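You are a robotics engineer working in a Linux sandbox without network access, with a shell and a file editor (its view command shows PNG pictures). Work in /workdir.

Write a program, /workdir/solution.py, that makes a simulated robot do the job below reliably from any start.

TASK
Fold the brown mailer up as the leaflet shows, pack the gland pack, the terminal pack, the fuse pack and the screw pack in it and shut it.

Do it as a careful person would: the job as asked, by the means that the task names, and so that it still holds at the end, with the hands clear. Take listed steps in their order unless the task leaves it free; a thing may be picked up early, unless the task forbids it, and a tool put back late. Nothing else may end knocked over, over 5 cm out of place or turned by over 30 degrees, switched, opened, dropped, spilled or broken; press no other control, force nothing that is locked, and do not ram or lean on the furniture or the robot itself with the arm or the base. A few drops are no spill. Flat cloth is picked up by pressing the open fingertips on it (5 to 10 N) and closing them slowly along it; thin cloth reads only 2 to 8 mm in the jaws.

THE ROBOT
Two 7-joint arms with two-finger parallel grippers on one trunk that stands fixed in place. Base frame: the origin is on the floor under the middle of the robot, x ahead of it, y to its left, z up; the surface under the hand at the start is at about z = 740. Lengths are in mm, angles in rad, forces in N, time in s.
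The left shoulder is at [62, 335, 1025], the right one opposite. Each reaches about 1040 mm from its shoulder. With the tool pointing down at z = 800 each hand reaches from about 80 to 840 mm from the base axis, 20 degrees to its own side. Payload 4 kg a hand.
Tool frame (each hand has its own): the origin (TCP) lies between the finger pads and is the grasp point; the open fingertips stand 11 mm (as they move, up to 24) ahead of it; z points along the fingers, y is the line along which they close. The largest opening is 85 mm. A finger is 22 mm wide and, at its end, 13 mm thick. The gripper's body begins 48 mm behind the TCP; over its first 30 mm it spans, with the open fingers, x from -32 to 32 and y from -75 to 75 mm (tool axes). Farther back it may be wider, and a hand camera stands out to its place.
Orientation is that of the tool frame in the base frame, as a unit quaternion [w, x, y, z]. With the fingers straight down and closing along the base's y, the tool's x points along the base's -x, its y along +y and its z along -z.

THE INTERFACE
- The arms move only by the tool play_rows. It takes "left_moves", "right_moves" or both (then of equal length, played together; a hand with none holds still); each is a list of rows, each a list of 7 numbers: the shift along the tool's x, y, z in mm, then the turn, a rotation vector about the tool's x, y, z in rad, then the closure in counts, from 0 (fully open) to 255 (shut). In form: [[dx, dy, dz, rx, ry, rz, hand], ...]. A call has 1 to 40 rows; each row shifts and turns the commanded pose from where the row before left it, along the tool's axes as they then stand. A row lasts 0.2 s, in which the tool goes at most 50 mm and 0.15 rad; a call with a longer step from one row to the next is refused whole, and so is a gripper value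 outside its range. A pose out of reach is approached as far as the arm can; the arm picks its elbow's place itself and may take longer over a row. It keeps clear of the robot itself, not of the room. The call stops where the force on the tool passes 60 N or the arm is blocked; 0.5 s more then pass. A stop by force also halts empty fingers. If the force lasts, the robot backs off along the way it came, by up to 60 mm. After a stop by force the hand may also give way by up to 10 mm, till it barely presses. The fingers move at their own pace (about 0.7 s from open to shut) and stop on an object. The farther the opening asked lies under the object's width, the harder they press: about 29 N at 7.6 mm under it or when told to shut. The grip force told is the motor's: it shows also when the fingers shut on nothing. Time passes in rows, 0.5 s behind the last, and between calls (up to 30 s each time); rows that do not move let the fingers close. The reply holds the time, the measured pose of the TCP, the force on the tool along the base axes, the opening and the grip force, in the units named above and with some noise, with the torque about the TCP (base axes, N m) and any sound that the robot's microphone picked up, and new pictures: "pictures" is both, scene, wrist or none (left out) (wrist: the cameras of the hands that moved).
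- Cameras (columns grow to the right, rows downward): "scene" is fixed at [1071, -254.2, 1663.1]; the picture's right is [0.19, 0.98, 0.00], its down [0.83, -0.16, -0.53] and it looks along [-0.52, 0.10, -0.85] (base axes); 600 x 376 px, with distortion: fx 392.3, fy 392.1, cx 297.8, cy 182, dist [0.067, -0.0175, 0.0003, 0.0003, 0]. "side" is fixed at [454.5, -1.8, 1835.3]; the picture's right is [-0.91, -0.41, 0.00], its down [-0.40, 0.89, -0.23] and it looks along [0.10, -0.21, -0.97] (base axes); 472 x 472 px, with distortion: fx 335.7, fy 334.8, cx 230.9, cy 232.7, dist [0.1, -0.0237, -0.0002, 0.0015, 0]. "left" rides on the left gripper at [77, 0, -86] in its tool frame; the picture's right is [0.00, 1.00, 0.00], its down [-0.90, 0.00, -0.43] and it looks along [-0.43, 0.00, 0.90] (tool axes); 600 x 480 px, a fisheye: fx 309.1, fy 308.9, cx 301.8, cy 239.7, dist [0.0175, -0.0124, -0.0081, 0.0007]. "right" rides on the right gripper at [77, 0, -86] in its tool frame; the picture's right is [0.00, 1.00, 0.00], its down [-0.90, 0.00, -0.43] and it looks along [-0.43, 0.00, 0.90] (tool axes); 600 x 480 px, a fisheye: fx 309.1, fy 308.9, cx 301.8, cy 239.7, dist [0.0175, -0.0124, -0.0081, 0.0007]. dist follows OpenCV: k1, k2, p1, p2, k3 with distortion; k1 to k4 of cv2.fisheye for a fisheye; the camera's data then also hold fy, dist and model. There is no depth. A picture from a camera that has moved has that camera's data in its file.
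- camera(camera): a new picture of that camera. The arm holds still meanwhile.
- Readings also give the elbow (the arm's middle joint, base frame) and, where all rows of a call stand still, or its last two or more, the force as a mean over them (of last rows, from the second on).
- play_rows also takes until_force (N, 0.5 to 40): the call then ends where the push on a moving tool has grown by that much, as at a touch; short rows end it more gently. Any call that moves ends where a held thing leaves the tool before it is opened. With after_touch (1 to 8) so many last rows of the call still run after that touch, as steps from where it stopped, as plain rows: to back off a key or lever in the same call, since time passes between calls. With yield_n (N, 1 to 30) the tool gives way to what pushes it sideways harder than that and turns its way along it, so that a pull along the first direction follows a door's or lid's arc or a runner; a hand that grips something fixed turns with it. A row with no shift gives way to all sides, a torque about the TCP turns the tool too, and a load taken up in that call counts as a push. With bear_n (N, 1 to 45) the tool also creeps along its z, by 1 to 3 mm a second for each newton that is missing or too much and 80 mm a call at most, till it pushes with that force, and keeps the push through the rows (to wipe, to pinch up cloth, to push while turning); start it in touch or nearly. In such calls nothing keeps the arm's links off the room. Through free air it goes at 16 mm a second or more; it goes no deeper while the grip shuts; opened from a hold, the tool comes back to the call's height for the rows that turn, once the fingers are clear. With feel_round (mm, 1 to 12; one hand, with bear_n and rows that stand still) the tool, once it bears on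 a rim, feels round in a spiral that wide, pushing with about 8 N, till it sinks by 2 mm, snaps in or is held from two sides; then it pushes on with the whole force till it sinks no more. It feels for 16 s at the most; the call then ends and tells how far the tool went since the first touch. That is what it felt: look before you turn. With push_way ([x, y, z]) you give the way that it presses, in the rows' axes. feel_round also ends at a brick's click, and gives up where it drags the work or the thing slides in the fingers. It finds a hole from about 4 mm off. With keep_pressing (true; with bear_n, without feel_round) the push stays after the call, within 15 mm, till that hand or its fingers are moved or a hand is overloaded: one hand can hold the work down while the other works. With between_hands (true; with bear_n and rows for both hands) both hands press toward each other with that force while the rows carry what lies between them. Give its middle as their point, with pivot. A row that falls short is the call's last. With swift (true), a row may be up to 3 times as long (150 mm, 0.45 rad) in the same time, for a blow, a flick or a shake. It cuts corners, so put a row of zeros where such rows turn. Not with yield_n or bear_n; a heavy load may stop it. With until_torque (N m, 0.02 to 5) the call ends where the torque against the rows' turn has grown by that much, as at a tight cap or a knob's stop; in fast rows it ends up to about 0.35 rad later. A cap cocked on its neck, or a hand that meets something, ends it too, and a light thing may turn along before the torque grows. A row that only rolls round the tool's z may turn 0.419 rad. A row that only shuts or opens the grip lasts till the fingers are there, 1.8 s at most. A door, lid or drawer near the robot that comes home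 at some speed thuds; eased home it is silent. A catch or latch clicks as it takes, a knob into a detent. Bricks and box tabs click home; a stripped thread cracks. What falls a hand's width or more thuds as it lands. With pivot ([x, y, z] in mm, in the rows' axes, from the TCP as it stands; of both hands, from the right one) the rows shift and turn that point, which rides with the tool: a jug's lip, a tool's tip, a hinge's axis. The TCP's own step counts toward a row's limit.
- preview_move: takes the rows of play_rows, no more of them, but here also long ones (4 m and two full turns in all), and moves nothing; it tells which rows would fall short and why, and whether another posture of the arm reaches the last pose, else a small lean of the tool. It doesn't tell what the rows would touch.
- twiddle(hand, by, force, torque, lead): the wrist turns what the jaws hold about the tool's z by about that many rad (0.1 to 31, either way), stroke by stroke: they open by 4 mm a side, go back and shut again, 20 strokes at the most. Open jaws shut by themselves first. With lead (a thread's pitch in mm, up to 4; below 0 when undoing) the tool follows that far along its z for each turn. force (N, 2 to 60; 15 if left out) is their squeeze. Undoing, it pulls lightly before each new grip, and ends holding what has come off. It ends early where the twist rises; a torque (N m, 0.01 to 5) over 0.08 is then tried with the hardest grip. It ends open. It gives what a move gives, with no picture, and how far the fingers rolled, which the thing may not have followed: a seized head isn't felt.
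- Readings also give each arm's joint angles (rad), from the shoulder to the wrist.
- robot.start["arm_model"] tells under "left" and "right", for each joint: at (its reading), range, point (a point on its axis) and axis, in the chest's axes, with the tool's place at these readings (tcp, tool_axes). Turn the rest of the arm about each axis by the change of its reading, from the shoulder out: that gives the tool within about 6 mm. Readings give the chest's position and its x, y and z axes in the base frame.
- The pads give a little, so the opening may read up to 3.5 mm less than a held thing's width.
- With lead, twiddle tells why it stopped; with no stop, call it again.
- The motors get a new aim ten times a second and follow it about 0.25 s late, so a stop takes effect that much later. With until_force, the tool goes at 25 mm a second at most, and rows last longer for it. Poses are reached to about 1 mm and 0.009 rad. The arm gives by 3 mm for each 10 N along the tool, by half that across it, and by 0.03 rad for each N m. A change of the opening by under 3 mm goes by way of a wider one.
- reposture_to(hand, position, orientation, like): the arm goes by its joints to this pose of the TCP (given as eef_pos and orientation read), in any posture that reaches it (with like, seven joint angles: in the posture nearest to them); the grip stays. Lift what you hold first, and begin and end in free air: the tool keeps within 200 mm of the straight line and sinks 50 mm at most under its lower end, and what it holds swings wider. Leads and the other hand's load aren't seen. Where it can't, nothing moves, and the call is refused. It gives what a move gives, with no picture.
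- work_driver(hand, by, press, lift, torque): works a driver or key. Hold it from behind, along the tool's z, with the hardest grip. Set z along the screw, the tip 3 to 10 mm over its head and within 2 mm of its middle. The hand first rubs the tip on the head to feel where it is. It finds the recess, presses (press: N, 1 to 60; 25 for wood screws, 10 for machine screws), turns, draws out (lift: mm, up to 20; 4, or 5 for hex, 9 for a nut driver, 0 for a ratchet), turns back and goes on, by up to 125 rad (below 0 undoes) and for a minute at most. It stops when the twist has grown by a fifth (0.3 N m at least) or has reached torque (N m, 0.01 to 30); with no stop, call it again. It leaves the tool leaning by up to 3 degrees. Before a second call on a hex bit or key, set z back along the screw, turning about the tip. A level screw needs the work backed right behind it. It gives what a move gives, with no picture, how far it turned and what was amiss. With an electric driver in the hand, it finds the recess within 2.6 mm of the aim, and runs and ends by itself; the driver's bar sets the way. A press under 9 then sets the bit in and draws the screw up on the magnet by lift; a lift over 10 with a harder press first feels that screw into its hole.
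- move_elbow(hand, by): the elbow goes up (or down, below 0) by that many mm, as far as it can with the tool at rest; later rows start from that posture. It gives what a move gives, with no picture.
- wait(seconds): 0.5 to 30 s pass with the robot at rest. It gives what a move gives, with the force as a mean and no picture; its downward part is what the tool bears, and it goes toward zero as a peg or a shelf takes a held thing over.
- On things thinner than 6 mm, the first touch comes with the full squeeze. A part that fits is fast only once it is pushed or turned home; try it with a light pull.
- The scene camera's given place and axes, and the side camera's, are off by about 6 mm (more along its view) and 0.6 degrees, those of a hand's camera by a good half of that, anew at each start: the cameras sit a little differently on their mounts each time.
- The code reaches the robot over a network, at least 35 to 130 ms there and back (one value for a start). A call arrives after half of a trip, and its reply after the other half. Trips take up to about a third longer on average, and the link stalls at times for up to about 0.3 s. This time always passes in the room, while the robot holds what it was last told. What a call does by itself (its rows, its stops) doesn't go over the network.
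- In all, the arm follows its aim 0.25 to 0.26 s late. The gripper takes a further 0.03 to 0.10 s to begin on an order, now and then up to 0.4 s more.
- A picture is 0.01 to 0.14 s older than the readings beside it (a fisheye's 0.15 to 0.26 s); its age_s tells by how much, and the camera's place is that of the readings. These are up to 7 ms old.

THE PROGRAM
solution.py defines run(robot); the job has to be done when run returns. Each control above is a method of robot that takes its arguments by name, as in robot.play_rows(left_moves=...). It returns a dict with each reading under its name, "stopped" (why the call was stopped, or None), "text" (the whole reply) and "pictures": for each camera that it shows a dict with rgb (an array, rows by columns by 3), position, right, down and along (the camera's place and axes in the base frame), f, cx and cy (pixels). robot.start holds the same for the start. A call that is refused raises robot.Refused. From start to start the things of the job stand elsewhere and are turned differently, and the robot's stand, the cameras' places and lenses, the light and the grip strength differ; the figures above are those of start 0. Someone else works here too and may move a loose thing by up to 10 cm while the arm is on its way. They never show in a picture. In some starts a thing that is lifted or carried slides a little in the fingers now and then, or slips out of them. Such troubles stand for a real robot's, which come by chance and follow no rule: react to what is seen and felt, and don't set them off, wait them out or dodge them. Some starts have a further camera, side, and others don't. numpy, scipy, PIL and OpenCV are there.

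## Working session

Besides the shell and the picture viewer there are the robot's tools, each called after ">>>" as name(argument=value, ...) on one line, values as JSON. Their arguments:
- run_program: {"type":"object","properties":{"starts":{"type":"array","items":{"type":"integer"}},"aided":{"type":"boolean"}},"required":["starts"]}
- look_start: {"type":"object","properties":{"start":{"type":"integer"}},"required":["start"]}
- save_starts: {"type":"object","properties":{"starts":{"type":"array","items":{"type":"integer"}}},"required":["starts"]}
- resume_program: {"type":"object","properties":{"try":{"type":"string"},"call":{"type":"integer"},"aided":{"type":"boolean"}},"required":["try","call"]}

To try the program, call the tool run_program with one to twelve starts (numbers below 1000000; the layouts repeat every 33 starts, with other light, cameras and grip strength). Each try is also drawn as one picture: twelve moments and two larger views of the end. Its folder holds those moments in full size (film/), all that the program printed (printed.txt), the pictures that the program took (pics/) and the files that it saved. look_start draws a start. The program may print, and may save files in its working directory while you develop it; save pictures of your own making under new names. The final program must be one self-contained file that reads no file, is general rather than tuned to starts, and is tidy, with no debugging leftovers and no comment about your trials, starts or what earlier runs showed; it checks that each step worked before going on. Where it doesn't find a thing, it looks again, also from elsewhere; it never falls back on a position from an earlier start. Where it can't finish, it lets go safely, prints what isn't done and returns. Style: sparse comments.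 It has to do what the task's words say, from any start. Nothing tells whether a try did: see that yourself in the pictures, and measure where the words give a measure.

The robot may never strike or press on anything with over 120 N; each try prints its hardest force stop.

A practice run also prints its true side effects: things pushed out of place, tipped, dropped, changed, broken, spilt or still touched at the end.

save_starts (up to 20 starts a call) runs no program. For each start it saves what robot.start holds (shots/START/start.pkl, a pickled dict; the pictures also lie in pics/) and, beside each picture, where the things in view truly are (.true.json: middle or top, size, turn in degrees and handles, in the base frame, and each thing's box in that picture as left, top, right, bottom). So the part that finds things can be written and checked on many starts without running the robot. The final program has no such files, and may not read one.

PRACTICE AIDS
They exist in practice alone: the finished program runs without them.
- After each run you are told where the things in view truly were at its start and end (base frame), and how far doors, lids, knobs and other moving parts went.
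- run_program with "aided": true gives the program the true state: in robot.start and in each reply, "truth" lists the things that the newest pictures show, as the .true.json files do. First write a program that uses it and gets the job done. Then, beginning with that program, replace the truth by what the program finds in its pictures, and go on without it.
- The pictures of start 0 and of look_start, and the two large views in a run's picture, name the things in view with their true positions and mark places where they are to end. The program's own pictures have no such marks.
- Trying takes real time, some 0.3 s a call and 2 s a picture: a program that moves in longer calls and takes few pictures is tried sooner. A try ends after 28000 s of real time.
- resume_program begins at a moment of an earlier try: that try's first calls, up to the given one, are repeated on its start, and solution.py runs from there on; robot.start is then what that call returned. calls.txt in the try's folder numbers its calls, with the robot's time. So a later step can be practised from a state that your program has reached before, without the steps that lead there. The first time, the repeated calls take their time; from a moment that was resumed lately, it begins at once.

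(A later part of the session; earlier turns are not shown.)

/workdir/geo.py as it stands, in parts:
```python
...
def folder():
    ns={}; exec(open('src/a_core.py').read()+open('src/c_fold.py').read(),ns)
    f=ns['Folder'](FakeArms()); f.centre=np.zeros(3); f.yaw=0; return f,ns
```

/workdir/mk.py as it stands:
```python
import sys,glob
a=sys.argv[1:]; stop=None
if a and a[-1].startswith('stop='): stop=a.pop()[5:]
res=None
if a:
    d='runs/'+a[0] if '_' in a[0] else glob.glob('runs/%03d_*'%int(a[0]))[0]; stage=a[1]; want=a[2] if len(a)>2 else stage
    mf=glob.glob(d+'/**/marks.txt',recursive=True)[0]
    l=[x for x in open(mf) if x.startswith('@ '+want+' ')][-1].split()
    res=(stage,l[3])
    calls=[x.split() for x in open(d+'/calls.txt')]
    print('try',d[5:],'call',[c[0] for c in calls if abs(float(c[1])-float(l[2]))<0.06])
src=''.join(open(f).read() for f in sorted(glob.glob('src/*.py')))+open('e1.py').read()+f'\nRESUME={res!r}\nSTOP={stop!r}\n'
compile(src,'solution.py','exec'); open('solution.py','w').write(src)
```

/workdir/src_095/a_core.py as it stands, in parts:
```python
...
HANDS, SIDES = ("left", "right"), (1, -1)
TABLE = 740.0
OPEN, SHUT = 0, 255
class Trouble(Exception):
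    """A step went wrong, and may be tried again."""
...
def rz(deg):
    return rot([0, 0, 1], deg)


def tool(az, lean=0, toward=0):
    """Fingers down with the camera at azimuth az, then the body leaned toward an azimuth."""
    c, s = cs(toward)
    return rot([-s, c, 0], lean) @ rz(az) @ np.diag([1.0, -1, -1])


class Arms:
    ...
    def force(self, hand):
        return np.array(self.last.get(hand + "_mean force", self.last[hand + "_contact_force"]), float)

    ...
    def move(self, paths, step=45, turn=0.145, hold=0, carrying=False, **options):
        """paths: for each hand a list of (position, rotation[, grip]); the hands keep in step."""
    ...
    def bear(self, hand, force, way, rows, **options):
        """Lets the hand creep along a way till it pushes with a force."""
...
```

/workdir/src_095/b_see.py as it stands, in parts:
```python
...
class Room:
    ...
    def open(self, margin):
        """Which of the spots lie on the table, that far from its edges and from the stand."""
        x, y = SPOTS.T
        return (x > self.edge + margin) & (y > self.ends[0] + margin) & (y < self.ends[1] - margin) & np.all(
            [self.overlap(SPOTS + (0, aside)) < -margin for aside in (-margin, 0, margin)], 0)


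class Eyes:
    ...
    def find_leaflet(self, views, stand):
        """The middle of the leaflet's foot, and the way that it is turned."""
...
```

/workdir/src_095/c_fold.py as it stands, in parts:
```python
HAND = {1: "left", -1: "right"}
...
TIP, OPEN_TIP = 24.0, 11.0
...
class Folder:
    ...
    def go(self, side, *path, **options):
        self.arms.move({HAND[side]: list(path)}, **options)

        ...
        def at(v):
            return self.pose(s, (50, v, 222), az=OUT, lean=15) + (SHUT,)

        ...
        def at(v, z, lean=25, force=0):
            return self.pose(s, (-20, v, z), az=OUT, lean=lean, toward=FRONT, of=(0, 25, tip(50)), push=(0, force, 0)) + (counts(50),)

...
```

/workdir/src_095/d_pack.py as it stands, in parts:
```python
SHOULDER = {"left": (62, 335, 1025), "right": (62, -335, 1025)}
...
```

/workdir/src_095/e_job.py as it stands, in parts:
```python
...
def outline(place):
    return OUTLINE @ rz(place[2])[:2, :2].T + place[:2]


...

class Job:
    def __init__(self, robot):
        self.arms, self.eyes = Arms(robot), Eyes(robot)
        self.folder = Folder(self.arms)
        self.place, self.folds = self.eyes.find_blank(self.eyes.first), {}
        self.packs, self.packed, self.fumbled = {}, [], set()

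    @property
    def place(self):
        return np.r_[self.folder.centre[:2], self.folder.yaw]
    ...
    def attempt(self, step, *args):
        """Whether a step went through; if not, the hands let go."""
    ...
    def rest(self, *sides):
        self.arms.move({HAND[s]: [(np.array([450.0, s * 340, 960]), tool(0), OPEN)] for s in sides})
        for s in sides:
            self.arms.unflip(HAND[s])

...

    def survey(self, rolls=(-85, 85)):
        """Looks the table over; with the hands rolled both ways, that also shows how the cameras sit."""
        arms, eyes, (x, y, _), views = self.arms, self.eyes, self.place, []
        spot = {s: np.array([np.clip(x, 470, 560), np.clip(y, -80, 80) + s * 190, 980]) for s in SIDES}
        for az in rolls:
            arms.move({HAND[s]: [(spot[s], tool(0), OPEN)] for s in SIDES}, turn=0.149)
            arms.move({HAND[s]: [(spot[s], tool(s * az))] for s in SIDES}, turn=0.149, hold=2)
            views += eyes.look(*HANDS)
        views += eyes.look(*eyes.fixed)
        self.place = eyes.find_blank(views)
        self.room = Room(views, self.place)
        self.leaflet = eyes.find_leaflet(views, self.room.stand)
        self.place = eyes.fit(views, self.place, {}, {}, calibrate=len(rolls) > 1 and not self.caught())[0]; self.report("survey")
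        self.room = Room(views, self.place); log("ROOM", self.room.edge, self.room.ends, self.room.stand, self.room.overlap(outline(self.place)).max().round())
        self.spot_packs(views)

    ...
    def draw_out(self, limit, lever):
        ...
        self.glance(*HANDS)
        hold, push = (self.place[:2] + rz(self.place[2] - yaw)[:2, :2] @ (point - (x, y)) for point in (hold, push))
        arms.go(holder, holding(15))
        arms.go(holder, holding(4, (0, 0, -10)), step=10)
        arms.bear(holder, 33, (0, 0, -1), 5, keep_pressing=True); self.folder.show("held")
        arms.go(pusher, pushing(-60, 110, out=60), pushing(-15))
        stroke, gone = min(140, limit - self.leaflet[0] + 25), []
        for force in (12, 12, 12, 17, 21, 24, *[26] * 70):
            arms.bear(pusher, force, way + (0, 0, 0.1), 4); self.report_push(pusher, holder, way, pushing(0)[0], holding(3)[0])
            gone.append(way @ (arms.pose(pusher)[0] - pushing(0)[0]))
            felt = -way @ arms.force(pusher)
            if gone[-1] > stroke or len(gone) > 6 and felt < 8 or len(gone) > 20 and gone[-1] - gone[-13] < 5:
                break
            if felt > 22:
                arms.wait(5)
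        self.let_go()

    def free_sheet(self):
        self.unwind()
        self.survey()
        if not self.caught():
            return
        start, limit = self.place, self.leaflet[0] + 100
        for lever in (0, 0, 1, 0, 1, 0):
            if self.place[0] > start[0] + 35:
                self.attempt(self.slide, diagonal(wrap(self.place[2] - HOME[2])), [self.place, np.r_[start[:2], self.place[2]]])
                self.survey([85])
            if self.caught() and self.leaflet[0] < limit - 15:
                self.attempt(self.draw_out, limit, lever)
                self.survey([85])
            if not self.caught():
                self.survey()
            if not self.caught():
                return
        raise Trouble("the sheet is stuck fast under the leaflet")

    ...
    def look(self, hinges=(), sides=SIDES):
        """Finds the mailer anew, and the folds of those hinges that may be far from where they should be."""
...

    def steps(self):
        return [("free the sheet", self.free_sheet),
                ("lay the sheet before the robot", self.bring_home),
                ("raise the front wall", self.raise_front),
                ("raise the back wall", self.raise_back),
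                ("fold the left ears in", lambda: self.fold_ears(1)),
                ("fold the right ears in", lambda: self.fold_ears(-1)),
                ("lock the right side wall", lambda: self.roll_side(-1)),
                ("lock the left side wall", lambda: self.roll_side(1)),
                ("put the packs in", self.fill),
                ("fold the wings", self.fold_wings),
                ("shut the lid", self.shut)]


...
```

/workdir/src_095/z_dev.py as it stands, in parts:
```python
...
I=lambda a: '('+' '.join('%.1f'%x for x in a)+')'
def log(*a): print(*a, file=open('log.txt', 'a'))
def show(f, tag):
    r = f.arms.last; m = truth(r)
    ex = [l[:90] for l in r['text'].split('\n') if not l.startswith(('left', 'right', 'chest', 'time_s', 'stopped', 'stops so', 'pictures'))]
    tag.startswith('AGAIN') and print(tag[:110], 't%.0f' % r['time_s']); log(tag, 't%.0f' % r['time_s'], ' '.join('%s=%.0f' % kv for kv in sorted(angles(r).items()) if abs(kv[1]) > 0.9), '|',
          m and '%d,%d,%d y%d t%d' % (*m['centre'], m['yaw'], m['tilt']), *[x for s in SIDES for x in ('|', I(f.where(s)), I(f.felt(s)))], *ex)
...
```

View /tmp/a.png

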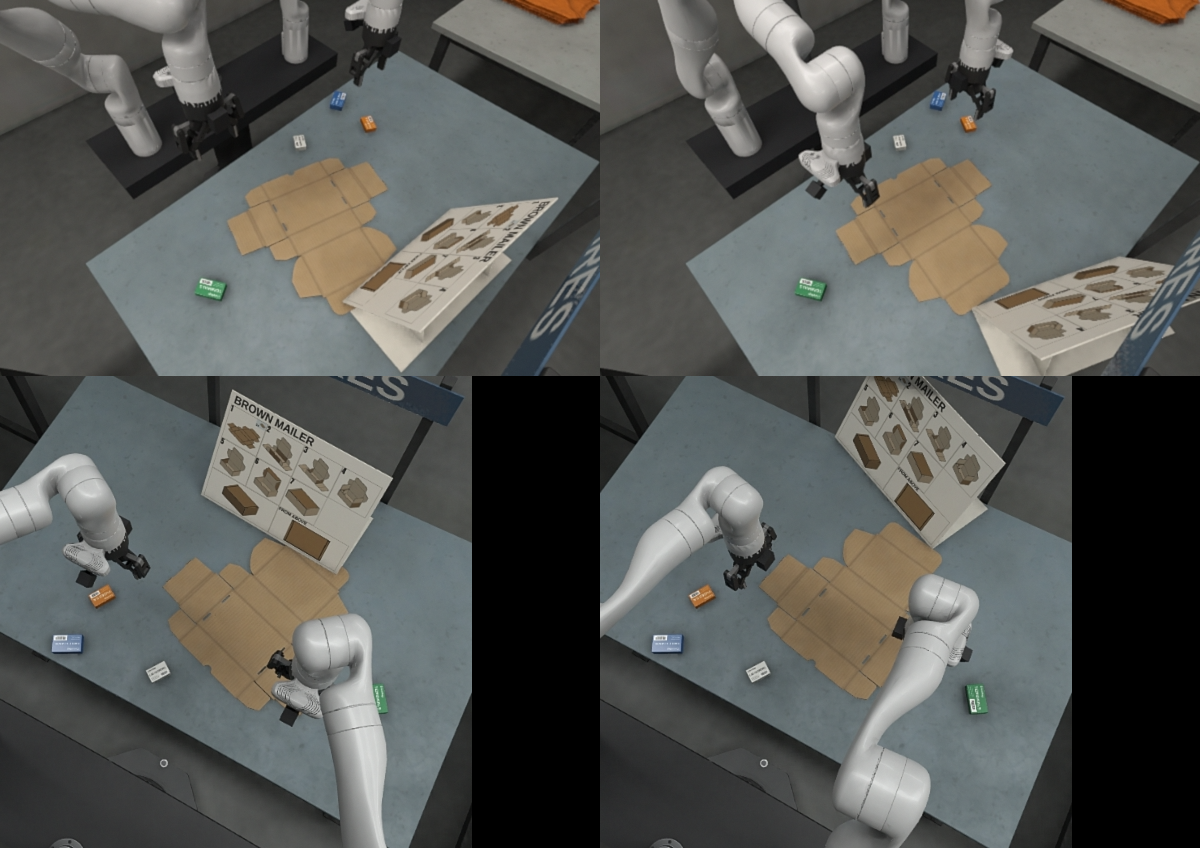

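```bash
cd /workdir && for k in 2 6 17 23 30; do grep -E "^(push|DEPTH)" runs/095_start$k/log.txt | awk '/^push/{a=b;b=c;c=$4" "$7" "$8;p=1;next} p{print a" > "b" > "c;p=0}'; done; grep "^push" runs/095_start30/log.txt | sed -n '49,58p'; python3 - <<'E'
s=open('src/e_job.py').read()
s=s.replace('''    def survey(self, rolls=(-85, 85)):
        """Looks the table over; with the hands rolled both ways, that also shows how the cameras sit."""
        arms, eyes, (x, y, _), views = self.arms, self.eyes, self.place, []
''','''    def overview(self, rolls):
        arms, (x, y, _), views = self.arms, self.place, []
''').replace('''            views += eyes.look(*HANDS)
        views += eyes.look(*eyes.fixed)
''','''            views += self.eyes.look(*HANDS)
        return views

    def survey(self, rolls=(-85, 85)):
        """Looks the table over; with the hands rolled both ways, that also shows how the cameras sit."""
        eyes = self.eyes
        views = self.overview(rolls) + eyes.look(*eyes.fixed)
''')
s=s.replace('''        self.packs, self.packed, self.fumbled = {}, [], set()
''','''        self.packs, self.packed, self.fumbled, self.leaflet_home = {}, [], set(), None
''')
s=s.replace('''            if gone[-1] > stroke or len(gone) > 6 and felt < 8 or len(gone) > 20 and gone[-1] - gone[-13] < 5:
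''','''            loose = felt < 8 or felt - way @ arms.force(holder) > 22
            if gone[-1] > stroke or len(gone) > 6 and loose or len(gone) > 20 and gone[-1] - gone[-13] < 5:
''')
s=s.replace("arms.bear(pusher, force, way + (0, 0, 0.1), 4)","arms.bear(pusher, force, way + (0, 0, 0.1), 4 if force < 26 else 3)")
s=s.replace('''        start, limit = self.place, self.leaflet[0] + 100
''','''        self.leaflet_home, edge = self.eyes.find_leaflet(self.eyes.first, self.room.stand), self.room.edge
        spare = [at[0] - edge - 90 + cdist([at], outline(self.place)).min() for at in self.packs.values()]
        start = self.place - (max(0, min(50, self.leaflet[0] - edge - 510, *spare)), 0, 0)
        limit = min(self.leaflet[0] + 100, edge + 640)
''')
s=s.replace('''    def steps(self):
''','''    def square_leaflet(self, turn):
        """Turns the leaflet about its middle, by a push on the end that is to go back."""
        s, (*foot, yaw), path = -np.sign(turn), self.leaflet, []
        pivot = foot + rz(yaw)[:2, :2] @ (80, -s * 45)
        for by, gap in ((0, 90), (0, 20), *[(by, 0) for by in np.linspace(0, turn, 5)], (turn, 90)):
            place = np.r_[pivot + rz(by)[:2, :2] @ (foot - pivot), yaw + by]
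            path.append(pointing(place, s * 165, gap, -s * 20))
        self.rest(*SIDES)
        self.arms.go(HAND[s], path[0])
        self.arms.go(HAND[s], *path[1:], step=15)

    def carry_leaflet(self, goal):
        """Slides the leaflet along between two fingers, one at each of its sides."""
        def clasp(place, gap, back=0):
            return {HAND[s]: pointing(place, s * (223 + gap), back - 22, -s * 20) for s in SIDES}

        def through(*stops, **options):
            self.arms.move({h: [clasp(*stop)[h] for stop in stops] for h in HANDS}, **options); self.folder.show("leaflet")

        self.rest(*SIDES)
        through((self.leaflet, 25, 110))
        through((self.leaflet, 25), step=20)
        through((self.leaflet, -7), step=6, hold=1)
        through(*[(place, -7) for place in np.linspace(self.leaflet, goal, 5)], step=12, hold=1)
        through((goal, 25), (goal, 25, 110), step=15)

    def return_leaflet(self):
        home = self.leaflet_home
        for _ in range(0 if home is None else 7):
            self.leaflet = self.eyes.find_leaflet(self.overview([85]), self.room.stand); log("LEAFLET", I(self.leaflet), I(home), 't%.0f' % self.arms.last['time_s'])
            off = home - self.leaflet
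            if np.hypot(*off[:2]) < 20 and abs(off[2]) < 8:
                break
            ends = {HAND[s]: pointing(self.leaflet, s * 235, -22, -s * 20) for s in SIDES}; log("REACH", *["%.0f" % np.linalg.norm(p - 310 * R[:, 2] - SHOULDER[h]) for h, (p, R, _) in ends.items()])
            if all(np.linalg.norm(p - 310 * R[:, 2] - SHOULDER[h]) < 735 for h, (p, R, _) in ends.items()):
                self.attempt(self.carry_leaflet, home)
            elif abs(self.leaflet[2]) > 6:
                self.attempt(self.square_leaflet, np.clip(-self.leaflet[2], -22, 22))
        else:
            if home is not None:
                raise Trouble("the leaflet isn't where it stood")
        self.rest(*SIDES)

    def steps(self):
''')
s=s.replace('''                ("shut the lid", self.shut)]''','''                ("shut the lid", self.shut),
                ("leave the leaflet where it stood", self.return_leaflet)]''')
s=s.replace('''class Job:
''','''def pointing(leaflet, across, gap, slant):
    """A shut hand that points at the leaflet's face, low down, from a gap before it."""
    R = tool(leaflet[2] + slant, 56, leaflet[2] + slant + 180)
    return np.r_[leaflet[:2], TABLE] + rz(leaflet[2]) @ (32, across, 46) - (TIP + gap) * R[:, 2], R, SHUT


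class Job:
''')
open('src/e_job.py','w').write(s)
E
cat e1.py; sed -n 1,8p src/c_fold.py
```

```text
114.9 F22,9 H14,32 > 125.0 F22,9 H14,32 > 134.9 F22,10 H14,32
76.4 F24,7 H15,32 > 81.7 F24,7 H15,32 > 117.8 F5,1 H11,34
57.9 F24,6 H15,32 > 66.7 F23,6 H15,33 > 104.2 F0,0 H12,34
100.5 F23,10 H15,34 > 110.7 F22,8 H14,33 > 130.8 F15,5 H9,33
70.5 F21,7 H15,31 > 75.6 F22,7 H15,32 > 117.6 F0,0 H13,35
120.3 F26,16 H15,33 > 124.9 F26,16 H14,33 > 128.8 F25,15 H15,32
89.4 F2,1 H-6,32 > 98.1 F14,6 H1,30 > 103.0 F21,8 H8,30
127.7 F23,8 H15,32 > 133.5 F22,8 H16,32 > 147.4 F20,8 H16,32
62.0 F23,5 H16,31 > 95.2 F10,4 H14,33 > 118.4 F1,0 H13,34
115.4 F27,11 H-1,33 > 115.8 F27,11 H-1,33 > 115.9 F27,11 H-1,33
push t345 at 79.2 hold 17.3 F26,7 H14,33 604,-106 y-105
push t352 at 80.5 hold 17.4 F27,8 H14,31 604,-106 y-105
push t359 at 81.3 hold 17.5 F27,7 H14,32 605,-107 y-105
push t366 at 82.3 hold 17.5 F26,7 H14,31 605,-107 y-105
push t373 at 83.2 hold 17.5 F26,8 H14,31 605,-107 y-105
push t380 at 85.7 hold 17.1 F26,8 H14,32 606,-107 y-105
push t387 at 103.5 hold 4.6 F16,8 H-2,34 600,-95 y-101
push t389 at 107.8 hold 4.6 F22,9 H-2,34 600,-95 y-101
push t390 at 110.2 hold 4.6 F24,10 H-2,34 600,-95 y-101
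push t397 at 112.4 hold 4.6 F25,11 H-2,33 600,-95 y-101
STAGES=[('free',Job.free_sheet),('home',Job.bring_home),('front',Job.raise_front),('back',Job.raise_back),('ears1',lambda j:j.fold_ears(1)),('ears2',lambda j:j.fold_ears(-1)),
('side1',lambda j:j.roll_side(-1)),('side2',lambda j:j.roll_side(1)),('fill',Job.fill),('wings',Job.fold_wings),('shut',Job.shut)]


HAND = {1: "left", -1: "right"}
FRONT, BACK, OUT, IN = -90, 90, 0, 180
TIP, OPEN_TIP = 24.0, 11.0
SWING = 40
SHELF = 160
```

```bash
cd /workdir && python3 - <<'E'
s=open('src/e_job.py').read()
old=s[s.index("    def return_leaflet"):s.index("    def steps")]
new='''    def return_leaflet(self):
        if self.leaflet_home is None:
            return
        for _ in range(7):
            self.leaflet = self.eyes.find_leaflet(self.overview([85]), self.room.stand); log("LEAFLET", I(self.leaflet), I(self.leaflet_home), 't%.0f' % self.arms.last['time_s'])
            off = self.leaflet_home - self.leaflet
            if np.hypot(*off[:2]) < 20 and abs(off[2]) < 8:
                return self.rest(*SIDES)
            ends = {HAND[s]: pointing(self.leaflet, s * 235, -22, -s * 20) for s in SIDES}; log("REACH", *["%.0f" % np.linalg.norm(p - 310 * R[:, 2] - SHOULDER[h]) for h, (p, R, _) in ends.items()])
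            if all(np.linalg.norm(p - 310 * R[:, 2] - SHOULDER[h]) < 735 for h, (p, R, _) in ends.items()):
                self.attempt(self.carry_leaflet, self.leaflet_home)
            elif abs(self.leaflet[2]) > 6:
                self.attempt(self.square_leaflet, np.clip(-self.leaflet[2], -22, 22))
        raise Trouble("the leaflet isn't where it stood")

'''
open('src/e_job.py','w').write(s.replace(old,new))
m=open('e_main.py').read().replace("('shut',Job.shut)]","('shut',Job.shut),('leaflet',Job.return_leaflet)]")
open('e_main.py','w').write(m)
open('e1.py','w').write('''
def displace(j):
    j.leaflet_home = j.eyes.find_leaflet(j.eyes.first, j.room.stand)
    j.attempt(j.carry_leaflet, j.leaflet + (75, -80, -6))
    j.leaflet = j.eyes.find_leaflet(j.overview([85]), j.room.stand); log("MOVED", I(j.leaflet))
    j.attempt(j.square_leaflet, -22)
STAGES=[('free',Job.free_sheet),('displace',displace),('leaflet',Job.return_leaflet)]
''')
E
python3 mk.py
```

```text
(no output)
```

>>> run_program(starts=[110,111], aided=true)

```text
start 110: the program ran to its end; ended at 116 s after 51 calls; force stops 0; side effects: none; picture: runs/096_start110/film.png
truly, at the start (base frame, mm): brown mailer middle [353.0, -39.0, 741.0], turned -86.0 degrees; gland pack middle [514.0, 294.0, 751.0], turned -42.0 degrees; brown mailer inside top [357.0, -39.0, 743.0], turned -86.0 degrees; terminal pack middle [503.0, -305.0, 750.0], turned -57.0 degrees; fuse pack middle [317.0, 282.0, 749.0], turned 132.0 degrees; screw pack middle [300.0, -326.0, 749.0], turned 117.0 degrees; brown mailer left lid wing middle [535.0, 88.0, 741.0], turned to 0.0 degrees (shut 90.0, open 0.0); brown mailer left back ear middle [438.0, 95.0, 741.0], turned to 0.0 degrees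 (shut 90.0, open 0.0); brown mailer right back ear middle [455.0, -162.0, 741.0], turned to 0.0 degrees (shut 90.0, open 0.0); brown mailer right lid wing middle [551.0, -142.0, 741.0], turned to 0.0 degrees (shut 90.0, open 0.0); brown mailer left inner wall middle [339.0, 164.0, 741.0], turned to 0.0 degrees (shut 90.0, open 0.0); brown mailer left wall top middle [342.0, 130.0, 741.0], turned to 0.0 degrees (shut 90.0, open 0.0); brown mailer right inner wall middle [366.0, -243.0, 741.0], turned to 0.0 degrees (shut 90.0, open 0.0); brown mailer right wall top middle [364.0, -209.0, 741.0], turned to 0.0 degrees (shut 90.0, open 0.0); brown mailer right outer wall middle [361.0, -174.0, 741.0], turned to 0.0 degrees (shut 90.0, open 0.0); brown mailer left outer wall middle [344.0, 95.0, 741.0], turned to 0.0 degrees (shut 90.0, open 0.0)
truly, at the end (base frame, mm): brown mailer middle [353.0, -39.0, 741.0], turned -86.0 degrees; gland pack middle [514.0, 294.0, 751.0], turned -42.0 degrees; brown mailer inside top [357.0, -39.0, 743.0], turned -86.0 degrees; terminal pack middle [503.0, -305.0, 750.0], turned -57.0 degrees; fuse pack middle [317.0, 282.0, 749.0], turned 132.0 degrees; screw pack middle [300.0, -326.0, 749.0], turned 117.0 degrees; brown mailer right inner wall middle [366.0, -243.0, 741.0], turned to 0.0 degrees (shut 90.0, open 0.0); brown mailer right wall top middle [364.0, -209.0, 741.0], turned to 0.0 degrees (shut 90.0, open 0.0); brown mailer right back ear middle [455.0, -162.0, 741.0], turned to 0.0 degrees (shut 90.0, open 0.0); brown mailer right outer wall middle [361.0, -174.0, 741.0], turned to 0.0 degrees (shut 90.0, open 0.0); brown mailer left inner wall middle [339.0, 164.0, 741.0], turned to 0.0 degrees (shut 90.0, open 0.0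); brown mailer right lid wing middle [551.0, -142.0, 741.0], turned to 0.0 degrees (shut 90.0, open 0.0); brown mailer left wall top middle [342.0, 130.0, 741.0], turned to 0.0 degrees (shut 90.0, open 0.0); brown mailer right front ear middle [267.0, -174.0, 741.0], turned to 0.0 degrees (shut 90.0, open 0.0); brown mailer left back ear middle [438.0, 95.0, 741.0], turned to 0.0 degrees (shut 90.0, open 0.0); brown mailer left lid wing middle [535.0, 88.0, 741.0], turned to 0.0 degrees (shut 90.0, open 0.0)
truly, parts that move: brown mailer left lid wing turns from 90 (shut) to 0 (open) degrees: 0 at the start, 0 to 0 on the way, 0 at the end; brown mailer left back ear turns from 90 (shut) to 0 (open) degrees: 0 at the start, 0 to 0 on the way, 0 at the end; brown mailer right back ear turns from 90 (shut) to 0 (open) degrees: 0 at the start, 0 to 0 on the way, 0 at the end; brown mailer right lid wing turns from 90 (shut) to 0 (open) degrees: 0 at the start, 0 to 0 on the way, 0 at the end; brown mailer left inner wall turns from 90 (shut) to 0 (open) degrees: 0 at the start, 0 to 0 on the way, 0 at the end; brown mailer left wall top turns from 90 (shut) to 0 (open) degrees: 0 at the start, 0 to 0 on the way, 0 at the end; brown mailer right inner wall turns from 90 (shut) to 0 (open) degrees: 0 at the start, 0 to 0 on the way, 0 at the end; brown mailer right wall top turns from 90 (shut) to 0 (open) degrees: 0 at the start, 0 to 0 on the way, 0 at the end
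AGAIN the left hand fell short by 72 mm and 12 degrees t57
reached leaflet

start 111: the program ran to its end; ended at 214 s after 99 calls; force stops 7, the hardest at 75 N; side effects: none; picture: runs/096_start111/film.png
truly, at the start (base frame, mm): brown mailer middle [388.0, 57.0, 741.0], turned -110.0 degrees; gland pack middle [621.0, 342.0, 751.0], turned -73.0 degrees; brown mailer inside top [392.0, 56.0, 743.0], turned -110.0 degrees; terminal pack middle [609.0, -407.0, 750.0], turned -72.0 degrees; fuse pack middle [446.0, 399.0, 749.0], turned 80.0 degrees; screw pack middle [591.0, -272.0, 749.0], turned 170.0 degrees; brown mailer right lid wing middle [527.0, -117.0, 741.0], turned to 0.0 degrees (shut 90.0, open 0.0); brown mailer left inner wall middle [459.0, 249.0, 741.0], turned to 0.0 degrees (shut 90.0, open 0.0); brown mailer left wall top middle [447.0, 216.0, 741.0], turned to 0.0 degrees (shut 90.0, open 0.0); brown mailer left outer wall middle [435.0, 184.0, 741.0], turned to 0.0 degrees (shut 90.0, open 0.0); brown mailer right back ear middle [432.0, -96.0, 741.0], turned to 0.0 degrees (shut 90.0, open 0.0); brown mailer lid middle [566.0, -9.0, 741.0], turned to 0.0 degrees (shut 90.0, open 0.0); brown mailer left front ear middle [344.0, 210.0, 741.0], turned to -0.0 degrees (shut 90.0, open 0.0); brown mailer left back ear middle [521.0, 145.0, 741.0], turned to 0.0 degrees (shut 90.0, open 0.0); brown mailer tuck flap middle [650.0, -40.0, 741.0], turned to -0.0 degrees (shut 90.0, open 0.0); brown mailer back wall middle [478.0, 24.0, 741.0], turned to -0.0 degrees (shut 90.0, open 0.0)
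truly, at the end (base frame, mm): brown mailer middle [388.0, 57.0, 741.0], turned -110.0 degrees; gland pack middle [621.0, 342.0, 751.0], turned -73.0 degrees; brown mailer inside top [392.0, 56.0, 743.0], turned -110.0 degrees; terminal pack middle [609.0, -407.0, 750.0], turned -72.0 degrees; fuse pack middle [446.0, 399.0, 749.0], turned 80.0 degrees; screw pack middle [591.0, -272.0, 749.0], turned 170.0 degrees; brown mailer left inner wall middle [459.0, 249.0, 741.0], turned to 0.0 degrees (shut 90.0, open 0.0); brown mailer left wall top middle [447.0, 216.0, 741.0], turned to 0.0 degrees (shut 90.0, open 0.0); brown mailer left outer wall middle [435.0, 184.0, 741.0], turned to 0.0 degrees (shut 90.0, open 0.0); brown mailer left front ear middle [344.0, 210.0, 741.0], turned to -0.0 degrees (shut 90.0, open 0.0); brown mailer right lid wing middle [527.0, -117.0, 741.0], turned to 0.0 degrees (shut 90.0, open 0.0); brown mailer left back ear middle [521.0, 145.0, 741.0], turned to 0.0 degrees (shut 90.0, open 0.0); brown mailer tuck flap middle [650.0, -40.0, 741.0], turned to -0.0 degrees (shut 90.0, open 0.0); brown mailer right back ear middle [432.0, -96.0, 741.0], turned to 0.0 degrees (shut 90.0, open 0.0); brown mailer lid middle [566.0, -9.0, 741.0], turned to 0.0 degrees (shut 90.0, open 0.0); brown mailer left lid wing middle [607.0, 99.0, 741.0], turned to 0.0 degrees (shut 90.0, open 0.0)
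truly, parts that move: brown mailer right lid wing turns from 90 (shut) to 0 (open) degrees: 0 at the start, 0 to 0 on the way, 0 at the end; brown mailer left inner wall turns from 90 (shut) to 0 (open) degrees: 0 at the start, 0 to 0 on the way, 0 at the end; brown mailer left wall top turns from 90 (shut) to 0 (open) degrees: 0 at the start, 0 to 0 on the way, 0 at the end; brown mailer left outer wall turns from 90 (shut) to 0 (open) degrees: 0 at the start, 0 to 0 on the way, 0 at the end; brown mailer right back ear turns from 90 (shut) to 0 (open) degrees: 0 at the start, 0 to 0 on the way, 0 at the end; brown mailer lid turns from 90 (shut) to 0 (open) degrees: 0 at the start, 0 to 0 on the way, 0 at the end; brown mailer left front ear turns from 90 (shut) to 0 (open) degrees: -0 at the start, -0 to -0 on the way, -0 at the end; brown mailer left back ear turns from 90 (shut) to 0 (open) degrees: 0 at the start, 0 to 0 on the way, 0 at the end
AGAIN the left hand fell short by 73 mm and 7 degrees t55
AGAIN stopped in row 10 (right hand): the force on the tool passed its limit at 75 N (the readings are from af t76
AGAIN stopped in row 10 (right hand): the force on the tool passed its limit at 74 N (the readings are from af t97
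AGAIN stopped in row 10 (right hand): the force on the tool passed its limit at 74 N (the readings are from af t119
AGAIN stopped in row 10 (right hand): the force on the tool passed its limit at 70 N (the readings are from af t141
AGAIN stopped in row 10 (right hand): the force on the tool passed its limit at 72 N (the readings are from af t162
AGAIN stopped in row 11 (right hand): the force on the tool passed its limit at 68 N (the readings are from af t184
AGAIN stopped in row 10 (right hand): the force on the tool passed its limit at 73 N (the readings are from af t206
TROUBLE in leaflet the leaflet isn't where it stood
```

```bash
cd /workdir && for k in 110 111; do grep -vE "^(SEE|ROOM|SPOT|DEPTH)" runs/096_start$k/log.txt | cut -c1-150 | head -24; done; sed -n '10,32p' runs/096_start111/joints.txt | cut -c1-200; tail -12 runs/096_start110/joints.txt | cut -c1-170
```

```text
-- free
-- displace
leaflet t30  | 353,-39,741 y-86 t0 | (-125.5 420.3 99.7) (1.0 -0.3 0.3) | (-403.4 281.3 97.2) (-0.2 -0.2 -1.3)
leaflet t33  | 353,-39,741 y-86 t0 | (-75.3 491.3 32.4) (0.2 0.6 0.1) | (-393.2 371.1 35.1) (-0.2 0.2 -0.4)
leaflet t34  | 353,-39,741 y-86 t0 | (-47.5 491.4 33.7) (-3.5 1.3 -1.6) | (-367.8 379.8 33.9) (-3.7 -1.4 1.2)
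leaflet t38  | 353,-39,741 y-86 t0 | (50.1 579.2 34.2) (-3.8 1.8 -1.6) | (-451.2 425.1 32.3) (-4.0 -2.2 1.0)
leaflet t41  | 353,-39,741 y-86 t0 | (-37.5 520.1 96.2) (-0.6 1.1 0.7) | (-475.3 325.0 92.7) (-0.2 0.9 -0.3)
MOVED (826.4 -232.5 -17.5)
AGAIN the left hand fell short by 72 mm and 12 degrees t57  | 353,-39,741 y-86 t0 | (90.5 588.1 45.4) (-0.2 -0.7 2.4) | (-305.4 77.3 197.0) (-0.4 0.5 
-- leaflet
LEAFLET (848.6 -260.2 -25.3) (749.6 -161.2 -12.0) t70
REACH 767 479
LEAFLET (821.0 -291.0 13.0) (749.6 -161.2 -12.0) t86
REACH 603 705
leaflet t93  | 353,-39,741 y-86 t0 | (17.7 373.2 92.6) (-0.2 -0.6 0.0) | (-560.4 457.0 94.9) (-0.1 0.1 0.3)
leaflet t95  | 353,-39,741 y-86 t0 | (33.7 459.7 33.1) (-0.3 -0.2 0.5) | (-510.9 537.5 35.8) (0.3 0.2 0.3)
leaflet t97  | 353,-39,741 y-86 t0 | (62.3 467.2 34.6) (-5.9 -0.9 -0.7) | (-486.6 533.5 34.3) (-5.4 0.2 0.2)
leaflet t102  | 353,-39,741 y-86 t0 | (-43.8 493.8 34.0) (-3.7 1.0 -1.2) | (-369.7 377.6 33.4) (-4.9 -0.8 3.3)
leaflet t106  | 353,-39,741 y-86 t0 | (-125.7 428.1 94.5) (0.3 -0.2 0.2) | (-401.4 280.1 93.2) (1.0 1.2 -0.3)
LEAFLET (750.5 -157.5 -12.0) (749.6 -161.2 -12.0) t113
-- free
-- displace
leaflet t29  | 388,57,741 y-110 t0 | (-294.2 319.5 97.3) (0.6 -0.2 -0.4) | (-223.6 494.9 94.3) (0.1 -0.1 -0.1)
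leaflet t32  | 388,57,741 y-110 t0 | (-292.5 408.8 32.9) (0.3 -0.4 0.7) | (-166.5 564.0 35.0) (-0.2 0.2 -0.9)
leaflet t34  | 388,57,741 y-110 t0 | (-266.5 417.8 33.8) (-4.0 -1.4 -0.4) | (-140.4 557.3 33.0) (-4.6 2.6 -0.8)
leaflet t37  | 388,57,741 y-110 t0 | (-232.2 532.1 35.4) (-14.7 -14.4 1.8) | (-186.6 610.1 32.1) (-6.2 -36.7 10.4)
leaflet t40  | 388,57,741 y-110 t0 | (-255.6 442.2 94.8) (0.6 -0.6 0.9) | (-275.7 564.2 93.3) (-0.5 0.3 0.1)
MOVED (878.1 -108.8 -8.2)
AGAIN the left hand fell short by 73 mm and 7 degrees t55  | 388,57,741 y-110 t0 | (-200.4 567.8 50.2) (-0.5 -1.3 1.8) | (-350.8 194.9 196.2) (-0.3 -0
-- leaflet
LEAFLET (912.6 -105.0 -22.8) (816.0 -54.0 -2.8) t68
REACH 786 535
AGAIN stopped in row 10 (right hand): the force on the tool passed its limit at 75 N (the readings are from after the stop); the commanded pose is now
LEAFLET (912.0 -103.5 -23.0) (816.0 -54.0 -2.8) t88
REACH 787 533
AGAIN stopped in row 10 (right hand): the force on the tool passed its limit at 74 N (the readings are from after the stop); the commanded pose is now
LEAFLET (915.6 -101.2 -23.0) (816.0 -54.0 -2.8) t110
REACH 790 537
AGAIN stopped in row 10 (right hand): the force on the tool passed its limit at 74 N (the readings are from after the stop); the commanded pose is now
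LEAFLET (924.9 -91.5 -25.3) (816.0 -54.0 -2.8) t132
REACH 814 539
AGAIN stopped in row 10 (right hand): the force on the tool passed its limit at 70 N (the readings are from after the stop); the commanded pose is now
LEAFLET (933.0 -91.5 -28.0) (816.0 -54.0 -2.8) t153
REACH 840 540
play_rows 31.7 | [853 196 786] -0.10 1.13 -0.30 1.42 0.37 -0.32 0.06 o0.0 | [ 839 -301  788] -0.46 1.21 -0.67 1.48 0.03 -0.27 0.75 o0.0 
play_rows 33.6 | [852 168 787] -0.01 1.12 -0.25 1.41 0.30 -0.31 0.06 o0.0 | [ 842 -274  786] -0.39 1.20 -0.63 1.48 -0.02 -0.30 0.73 o0.0 
play_rows 37.0 | [949  98 788] -0.01 1.39 -0.58 0.81 0.48 0.12 0.19 o0.0 | [ 875 -335  785] -0.45 1.24 -0.64 1.32 0.02 -0.15 0.72 o0.0 
play_rows 39.8 | [872 151 848] -0.15 1.11 -0.52 1.28 0.43 -0.08 0.16 o0.0 | [ 801 -402  846] -0.67 1.07 -0.72 1.62 -0.01 -0.24 0.77 o0.0 
play_rows 42.4 | [469 245 980] 0.01 0.34 -0.26 1.68 0.09 1.13 -0.30 o85.2 | [ 469 -136  980] 0.69 0.40 0.35 1.59 -0.14 1.17 -0.30 o85.2 
play_rows 45.4 | [470 246 981] 0.24 0.33 0.05 1.68 -0.01 1.14 -1.67 o85.2 | [ 469 -133  980] 0.90 0.46 0.69 1.58 -0.31 1.22 -1.63 o85.2 
play_rows 48.8 | [451 340 960] -0.19 0.30 -0.21 1.80 0.07 1.05 -0.04 o85.2 | [ 448 -340  960] 0.30 0.30 0.43 1.82 -0.14 1.06 0.18 o85.2 
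play_rows 51.5 | [848  95 849] 0.00 1.05 -0.38 1.36 0.28 -0.17 0.16 o0.0 | [ 448 -340  960] 0.31 0.30 0.43 1.82 -0.14 1.06 0.18 o85.2 
play_rows 54.7 | [974  61 803] 0.13 1.65 -1.15 0.03 0.39 0.75 0.97 o0.0 | [ 448 -340  960] 0.31 0.30 0.43 1.82 -0.14 1.06 0.18 o85.2 
play_rows 56.1 | [974  60 802] 0.12 1.65 -1.15 0.03 0.39 0.75 0.97 o8.1 | [ 449 -339  960] 0.31 0.30 0.43 1.82 -0.14 1.06 0.17 o85.2 
play_rows 60.0 | [597  99 999] -0.51 0.57 -0.93 2.06 0.38 -0.16 0.22 o8.1 | [ 449 -339  960] 0.31 0.30 0.43 1.82 -0.14 1.06 0.18 o85.2 
reposture_to 62.0 | [597  98 998] -0.55 0.61 -1.00 2.06 0.06 -0.15 0.56 o8.1 | [ 449 -339  960] 0.31 0.30 0.43 1.82 -0.14 1.06 0.17 o85.2 
play_rows 64.5 | [469 246 980] -0.01 0.34 -0.29 1.68 0.11 1.13 -0.31 o85.2 | [ 468 -133  978] 0.69 0.41 0.35 1.58 -0.14 1.18 -0.31 o85.2 
play_rows 67.5 | [470 246 979] 0.21 0.32 0.02 1.69 -0.01 1.12 -1.67 o85.2 | [ 469 -134  979] 0.92 0.45 0.70 1.60 -0.30 1.20 -1.64 o85.2 
play_rows 70.6 | [449 339 959] -0.18 0.30 -0.20 1.81 0.07 1.04 -0.04 o85.2 | [ 450 -340  960] 0.31 0.30 0.43 1.82 -0.14 1.06 0.17 o85.2 
play_rows 72.9 | [450 339 959] -0.18 0.30 -0.20 1.81 0.07 1.04 -0.05 o85.2 | [ 784 -264  849] 0.18 0.87 0.04 1.76 -0.36 -0.48 0.18 o0.0 
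play_rows 75.8 | [449 339 959] -0.18 0.30 -0.20 1.81 0.07 1.05 -0.05 o85.2 | [ 844 -263  807] 0.07 1.02 -0.05 1.53 -0.20 -0.40 0.17 o0.0 stopped in row 10 (right hand): the force on the tool passed it
play_rows 77.8 | [449 339 959] -0.18 0.30 -0.20 1.81 0.07 1.05 -0.05 o85.2 | [ 843 -261  808] 0.07 1.02 -0.06 1.54 -0.20 -0.39 0.17 o7.7 
play_rows 80.9 | [449 339 959] -0.18 0.30 -0.20 1.81 0.07 1.05 -0.05 o85.2 | [ 599 -263  999] 0.18 0.26 -0.01 2.27 -0.34 -0.37 0.22 o7.9 
reposture_to 82.7 | [449 339 959] -0.18 0.30 -0.20 1.81 0.07 1.05 -0.05 o85.2 | [ 599 -263  999] 0.48 0.27 0.35 2.28 -0.09 -0.35 -0.07 o7.9 
play_rows 85.0 | [471 245 979] 0.02 0.35 -0.24 1.67 0.09 1.14 -0.29 o85.2 | [ 470 -133  980] 0.85 0.44 0.61 1.58 -0.26 1.20 -0.20 o85.3 
play_rows 88.0 | [468 246 980] 0.24 0.31 0.06 1.70 -0.02 1.12 -1.66 o85.2 | [ 470 -134  979] 1.07 0.52 0.97 1.59 -0.45 1.26 -1.50 o85.3 
play_rows 91.2 | [450 341 961] -0.16 0.29 -0.16 1.80 0.05 1.05 -0.01 o85.2 | [ 449 -341  961] 0.49 0.32 0.68 1.83 -0.23 1.07 0.28 o85.3 
play_rows 80.4 | [448 341 958] 0.08 0.29 0.14 1.82 -0.04 1.04 0.08 o85.4 | [ 791 -487  850] -0.90 1.17 -0.88 1.50 0.92 -0.01 0.11 o0.0 
play_rows 83.1 | [471 149 981] 0.44 0.39 0.04 1.58 -0.02 1.18 -0.40 o85.4 | [ 466 -230  983] -0.32 0.43 -0.79 1.66 0.33 1.18 -0.55 o85.3 
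play_rows 86.1 | [470 150 979] 0.66 0.39 0.36 1.61 -0.14 1.16 -1.76 o85.4 | [ 470 -230  980] -0.07 0.36 -0.41 1.66 0.16 1.15 -1.87 o85.3 
play_rows 89.3 | [450 337 962] 0.09 0.28 0.14 1.81 -0.05 1.05 0.07 o85.4 | [ 452 -338  959] -0.58 0.39 -0.75 1.79 0.30 1.08 -0.28 o85.3 
play_rows 92.9 | [705 -29 846] 1.15 1.05 0.78 1.65 -0.07 -0.17 -0.77 o0.0 | [ 828 -579  848] -0.92 1.50 -1.29 0.79 0.44 0.81 1.16 o0.0 
play_rows 95.4 | [793 -40 786] 0.96 1.24 0.71 1.31 -0.08 -0.09 -0.77 o0.0 | [ 905 -524  789] -0.66 1.62 -1.29 0.44 0.42 0.85 1.24 o0.0 
play_rows 97.4 | [802 -68 788] 0.98 1.29 0.74 1.19 -0.11 0.01 -0.79 o0.0 | [ 899 -500  787] -0.70 1.62 -1.31 0.61 0.50 0.73 1.16 o0.0 
play_rows 102.2 | [824  47 787] 0.33 1.11 0.13 1.39 0.74 -0.44 -0.63 o0.0 | [ 733 -385  786] -0.60 1.09 -0.58 1.90 0.09 -0.63 0.59 o0.0 
play_rows 105.7 | [753 125 847] 0.23 0.88 0.13 1.75 0.77 -0.59 -0.53 o0.0 | [ 638 -424  846] -0.85 0.91 -0.65 2.17 0.20 -0.63 0.55 o0.0 
play_rows 109.2 | [468 148 974] -0.08 0.50 -0.75 1.58 0.36 1.20 -0.74 o85.3 | [ 473 -230  975] 0.33 0.34 0.13 1.68 -0.05 1.12 -0.19 o85.4 
play_rows 112.9 | [469 151 984] 0.15 0.41 -0.38 1.58 0.16 1.18 -2.04 o85.3 | [ 466 -229  982] 0.55 0.33 0.41 1.69 -0.14 1.15 -1.57 o85.4 
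play_rows 116.1 | [449 342 961] -0.55 0.36 -0.69 1.79 0.27 1.08 -0.24 o85.3 | [ 448 -339  960] 0.11 0.28 0.18 1.82 -0.06 1.04 0.09 o85.4 
```

View /workdir/runs/096_start111/film.png

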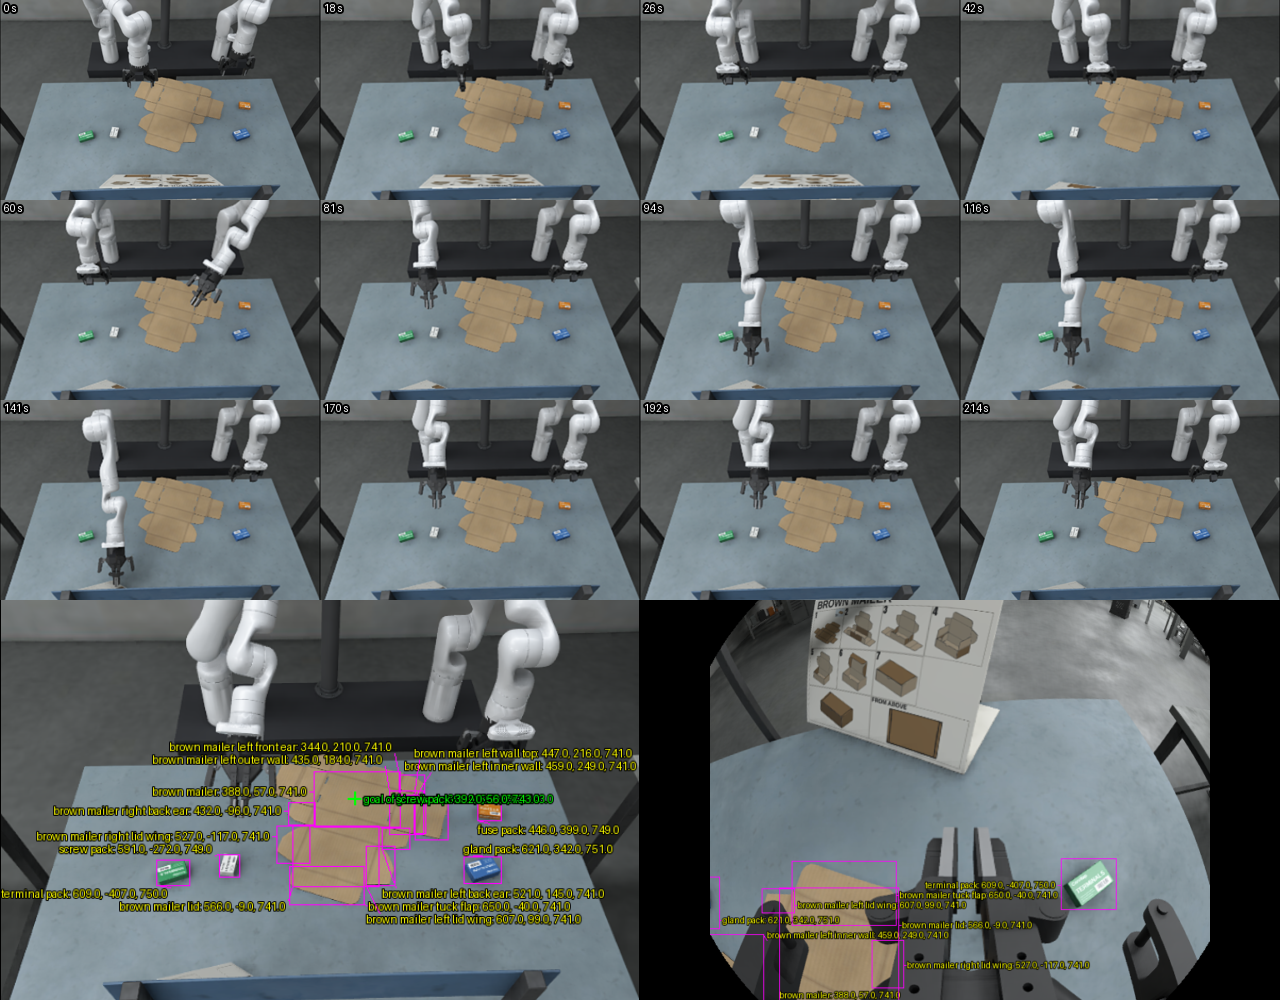

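```bash
cd /workdir && python3 - <<'E'
s=open('src/e_job.py').read()
old=s[s.index("def pointing"):s.index("class Job")]
new='''def pointing(s, leaflet, across, gap):
    """A shut hand that points at the leaflet's face, low down, from a gap before it; stretched out where that is far."""
    point = np.r_[leaflet[:2], TABLE] + rz(leaflet[2]) @ (32, s * across, 46)
    far = np.clip((np.linalg.norm(point - SHOULDER[HAND[s]]) - 920) / 100, 0, 1)
    heading = leaflet[2] - s * (20 - 15 * far * (s * leaflet[2] < 0))
    R = tool(heading, 56 + 18 * far, heading + 180)
    return point - (TIP + gap) * R[:, 2], R, SHUT


'''
s=s.replace(old,new)
old=s[s.index("    def square_leaflet"):s.index("    def steps")]
new='''    def square_leaflet(self):
        """Turns the leaflet toward the robot, by a light push on its nearer end."""
        s, (*foot, yaw) = np.sign(self.leaflet[2]), self.leaflet
        pushed = np.r_[foot + rz(yaw)[:2, 0] * min(55, 2.5 * abs(yaw)), yaw]
        self.rest(*SIDES)
        self.arms.go(HAND[s], pointing(s, self.leaflet, 165, 90), hold=2)
        self.arms.go(HAND[s], pointing(s, self.leaflet, 165, 20), pointing(s, pushed, 165, 0), step=8, until_force=6)
        self.arms.go(HAND[s], pointing(s, self.leaflet, 165, 90))

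    def carry_leaflet(self, goal):
        """Slides the leaflet along between two fingers, one at each of its sides."""
        def through(*stops, **options):
            self.arms.move({HAND[s]: [pointing(s, place, 223 + gap, back - 22) for place, gap, back in stops] for s in SIDES}, **options); self.folder.show("leaflet")

        self.rest(*SIDES)
        through((self.leaflet, 25, 110), hold=2)
        through((self.leaflet, 25, 0), step=12, until_force=6)
        through((self.leaflet, -8, 0), step=6, hold=1)
        through(*[(place, -8, 0) for place in np.linspace(self.leaflet, goal, 5)], step=10, hold=1, until_force=12)
        through((goal, 25, 0), (goal, 25, 110), step=15)

    def return_leaflet(self):
        if self.leaflet_home is None:
            return
        for _ in range(6):
            self.leaflet = self.eyes.find_leaflet(self.overview([85]), self.room.stand); log("LEAFLET", I(self.leaflet), I(self.leaflet_home), 't%.0f' % self.arms.last['time_s'])
            off = self.leaflet_home - self.leaflet
            if np.hypot(*off[:2]) < 20 and abs(off[2]) < 8:
                return self.rest(*SIDES)
            ends = {HAND[s]: pointing(s, self.leaflet, 235, -22) for s in SIDES}; log("REACH", *["%.0f" % np.linalg.norm(p - 310 * R[:, 2] - SHOULDER[h]) for h, (p, R, _) in ends.items()])
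            if all(np.linalg.norm(p - 310 * R[:, 2] - SHOULDER[h]) < 738 for h, (p, R, _) in ends.items()):
                self.attempt(self.carry_leaflet, self.leaflet_home)
            elif abs(self.leaflet[2]) > 6:
                self.attempt(self.square_leaflet)
        raise Trouble("the leaflet isn't where it stood")

'''
s=s.replace(old,new)
open('src/e_job.py','w').write(s)
open('e1.py','w').write('''
STAGES=[('free',Job.free_sheet),('home',Job.bring_home),('leaflet',Job.return_leaflet),('shut',lambda j:0)]
''')
E
python3 - <<'E'
import os; os.chdir('/workdir')
from dev import *
for l in [(883,-8,-11),(935,69,21),(890,-21,-12),(820,-253,-50),(983,-19,-24),(912,-105,-23),(915,-20,-20),(830,-270,-30),(830,-270,-15)]:
    l=np.array(l,float); print(l,[round(np.linalg.norm(p-310*R[:,2]-SHOULDER[HAND[s]])) for s in SIDES for p,R,_ in [pointing(s,l,235,-22)]])
E
cp e_main.py e1.py; python3 mk.py
```

```text
[883.  -8. -11.] [667, 558]
[935.  69.  21.] [565, 737]
[890. -21. -12.] [672, 560]
[ 820. -253.  -50.] [830, 382]
[983. -19. -24.] [798, 609]
[ 912. -105.  -23.] [729, 533]
[915. -20. -20.] [715, 554]
[ 830. -270.  -30.] [728, 442]
[ 830. -270.  -15.] [668, 522]
```

```bash
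cd /workdir && cat > e1.py <<'E'

STAGES=[('free',Job.free_sheet),('home',Job.bring_home),('leaflet',Job.return_leaflet)]
E
python3 mk.py
```

```text
(no output)
```

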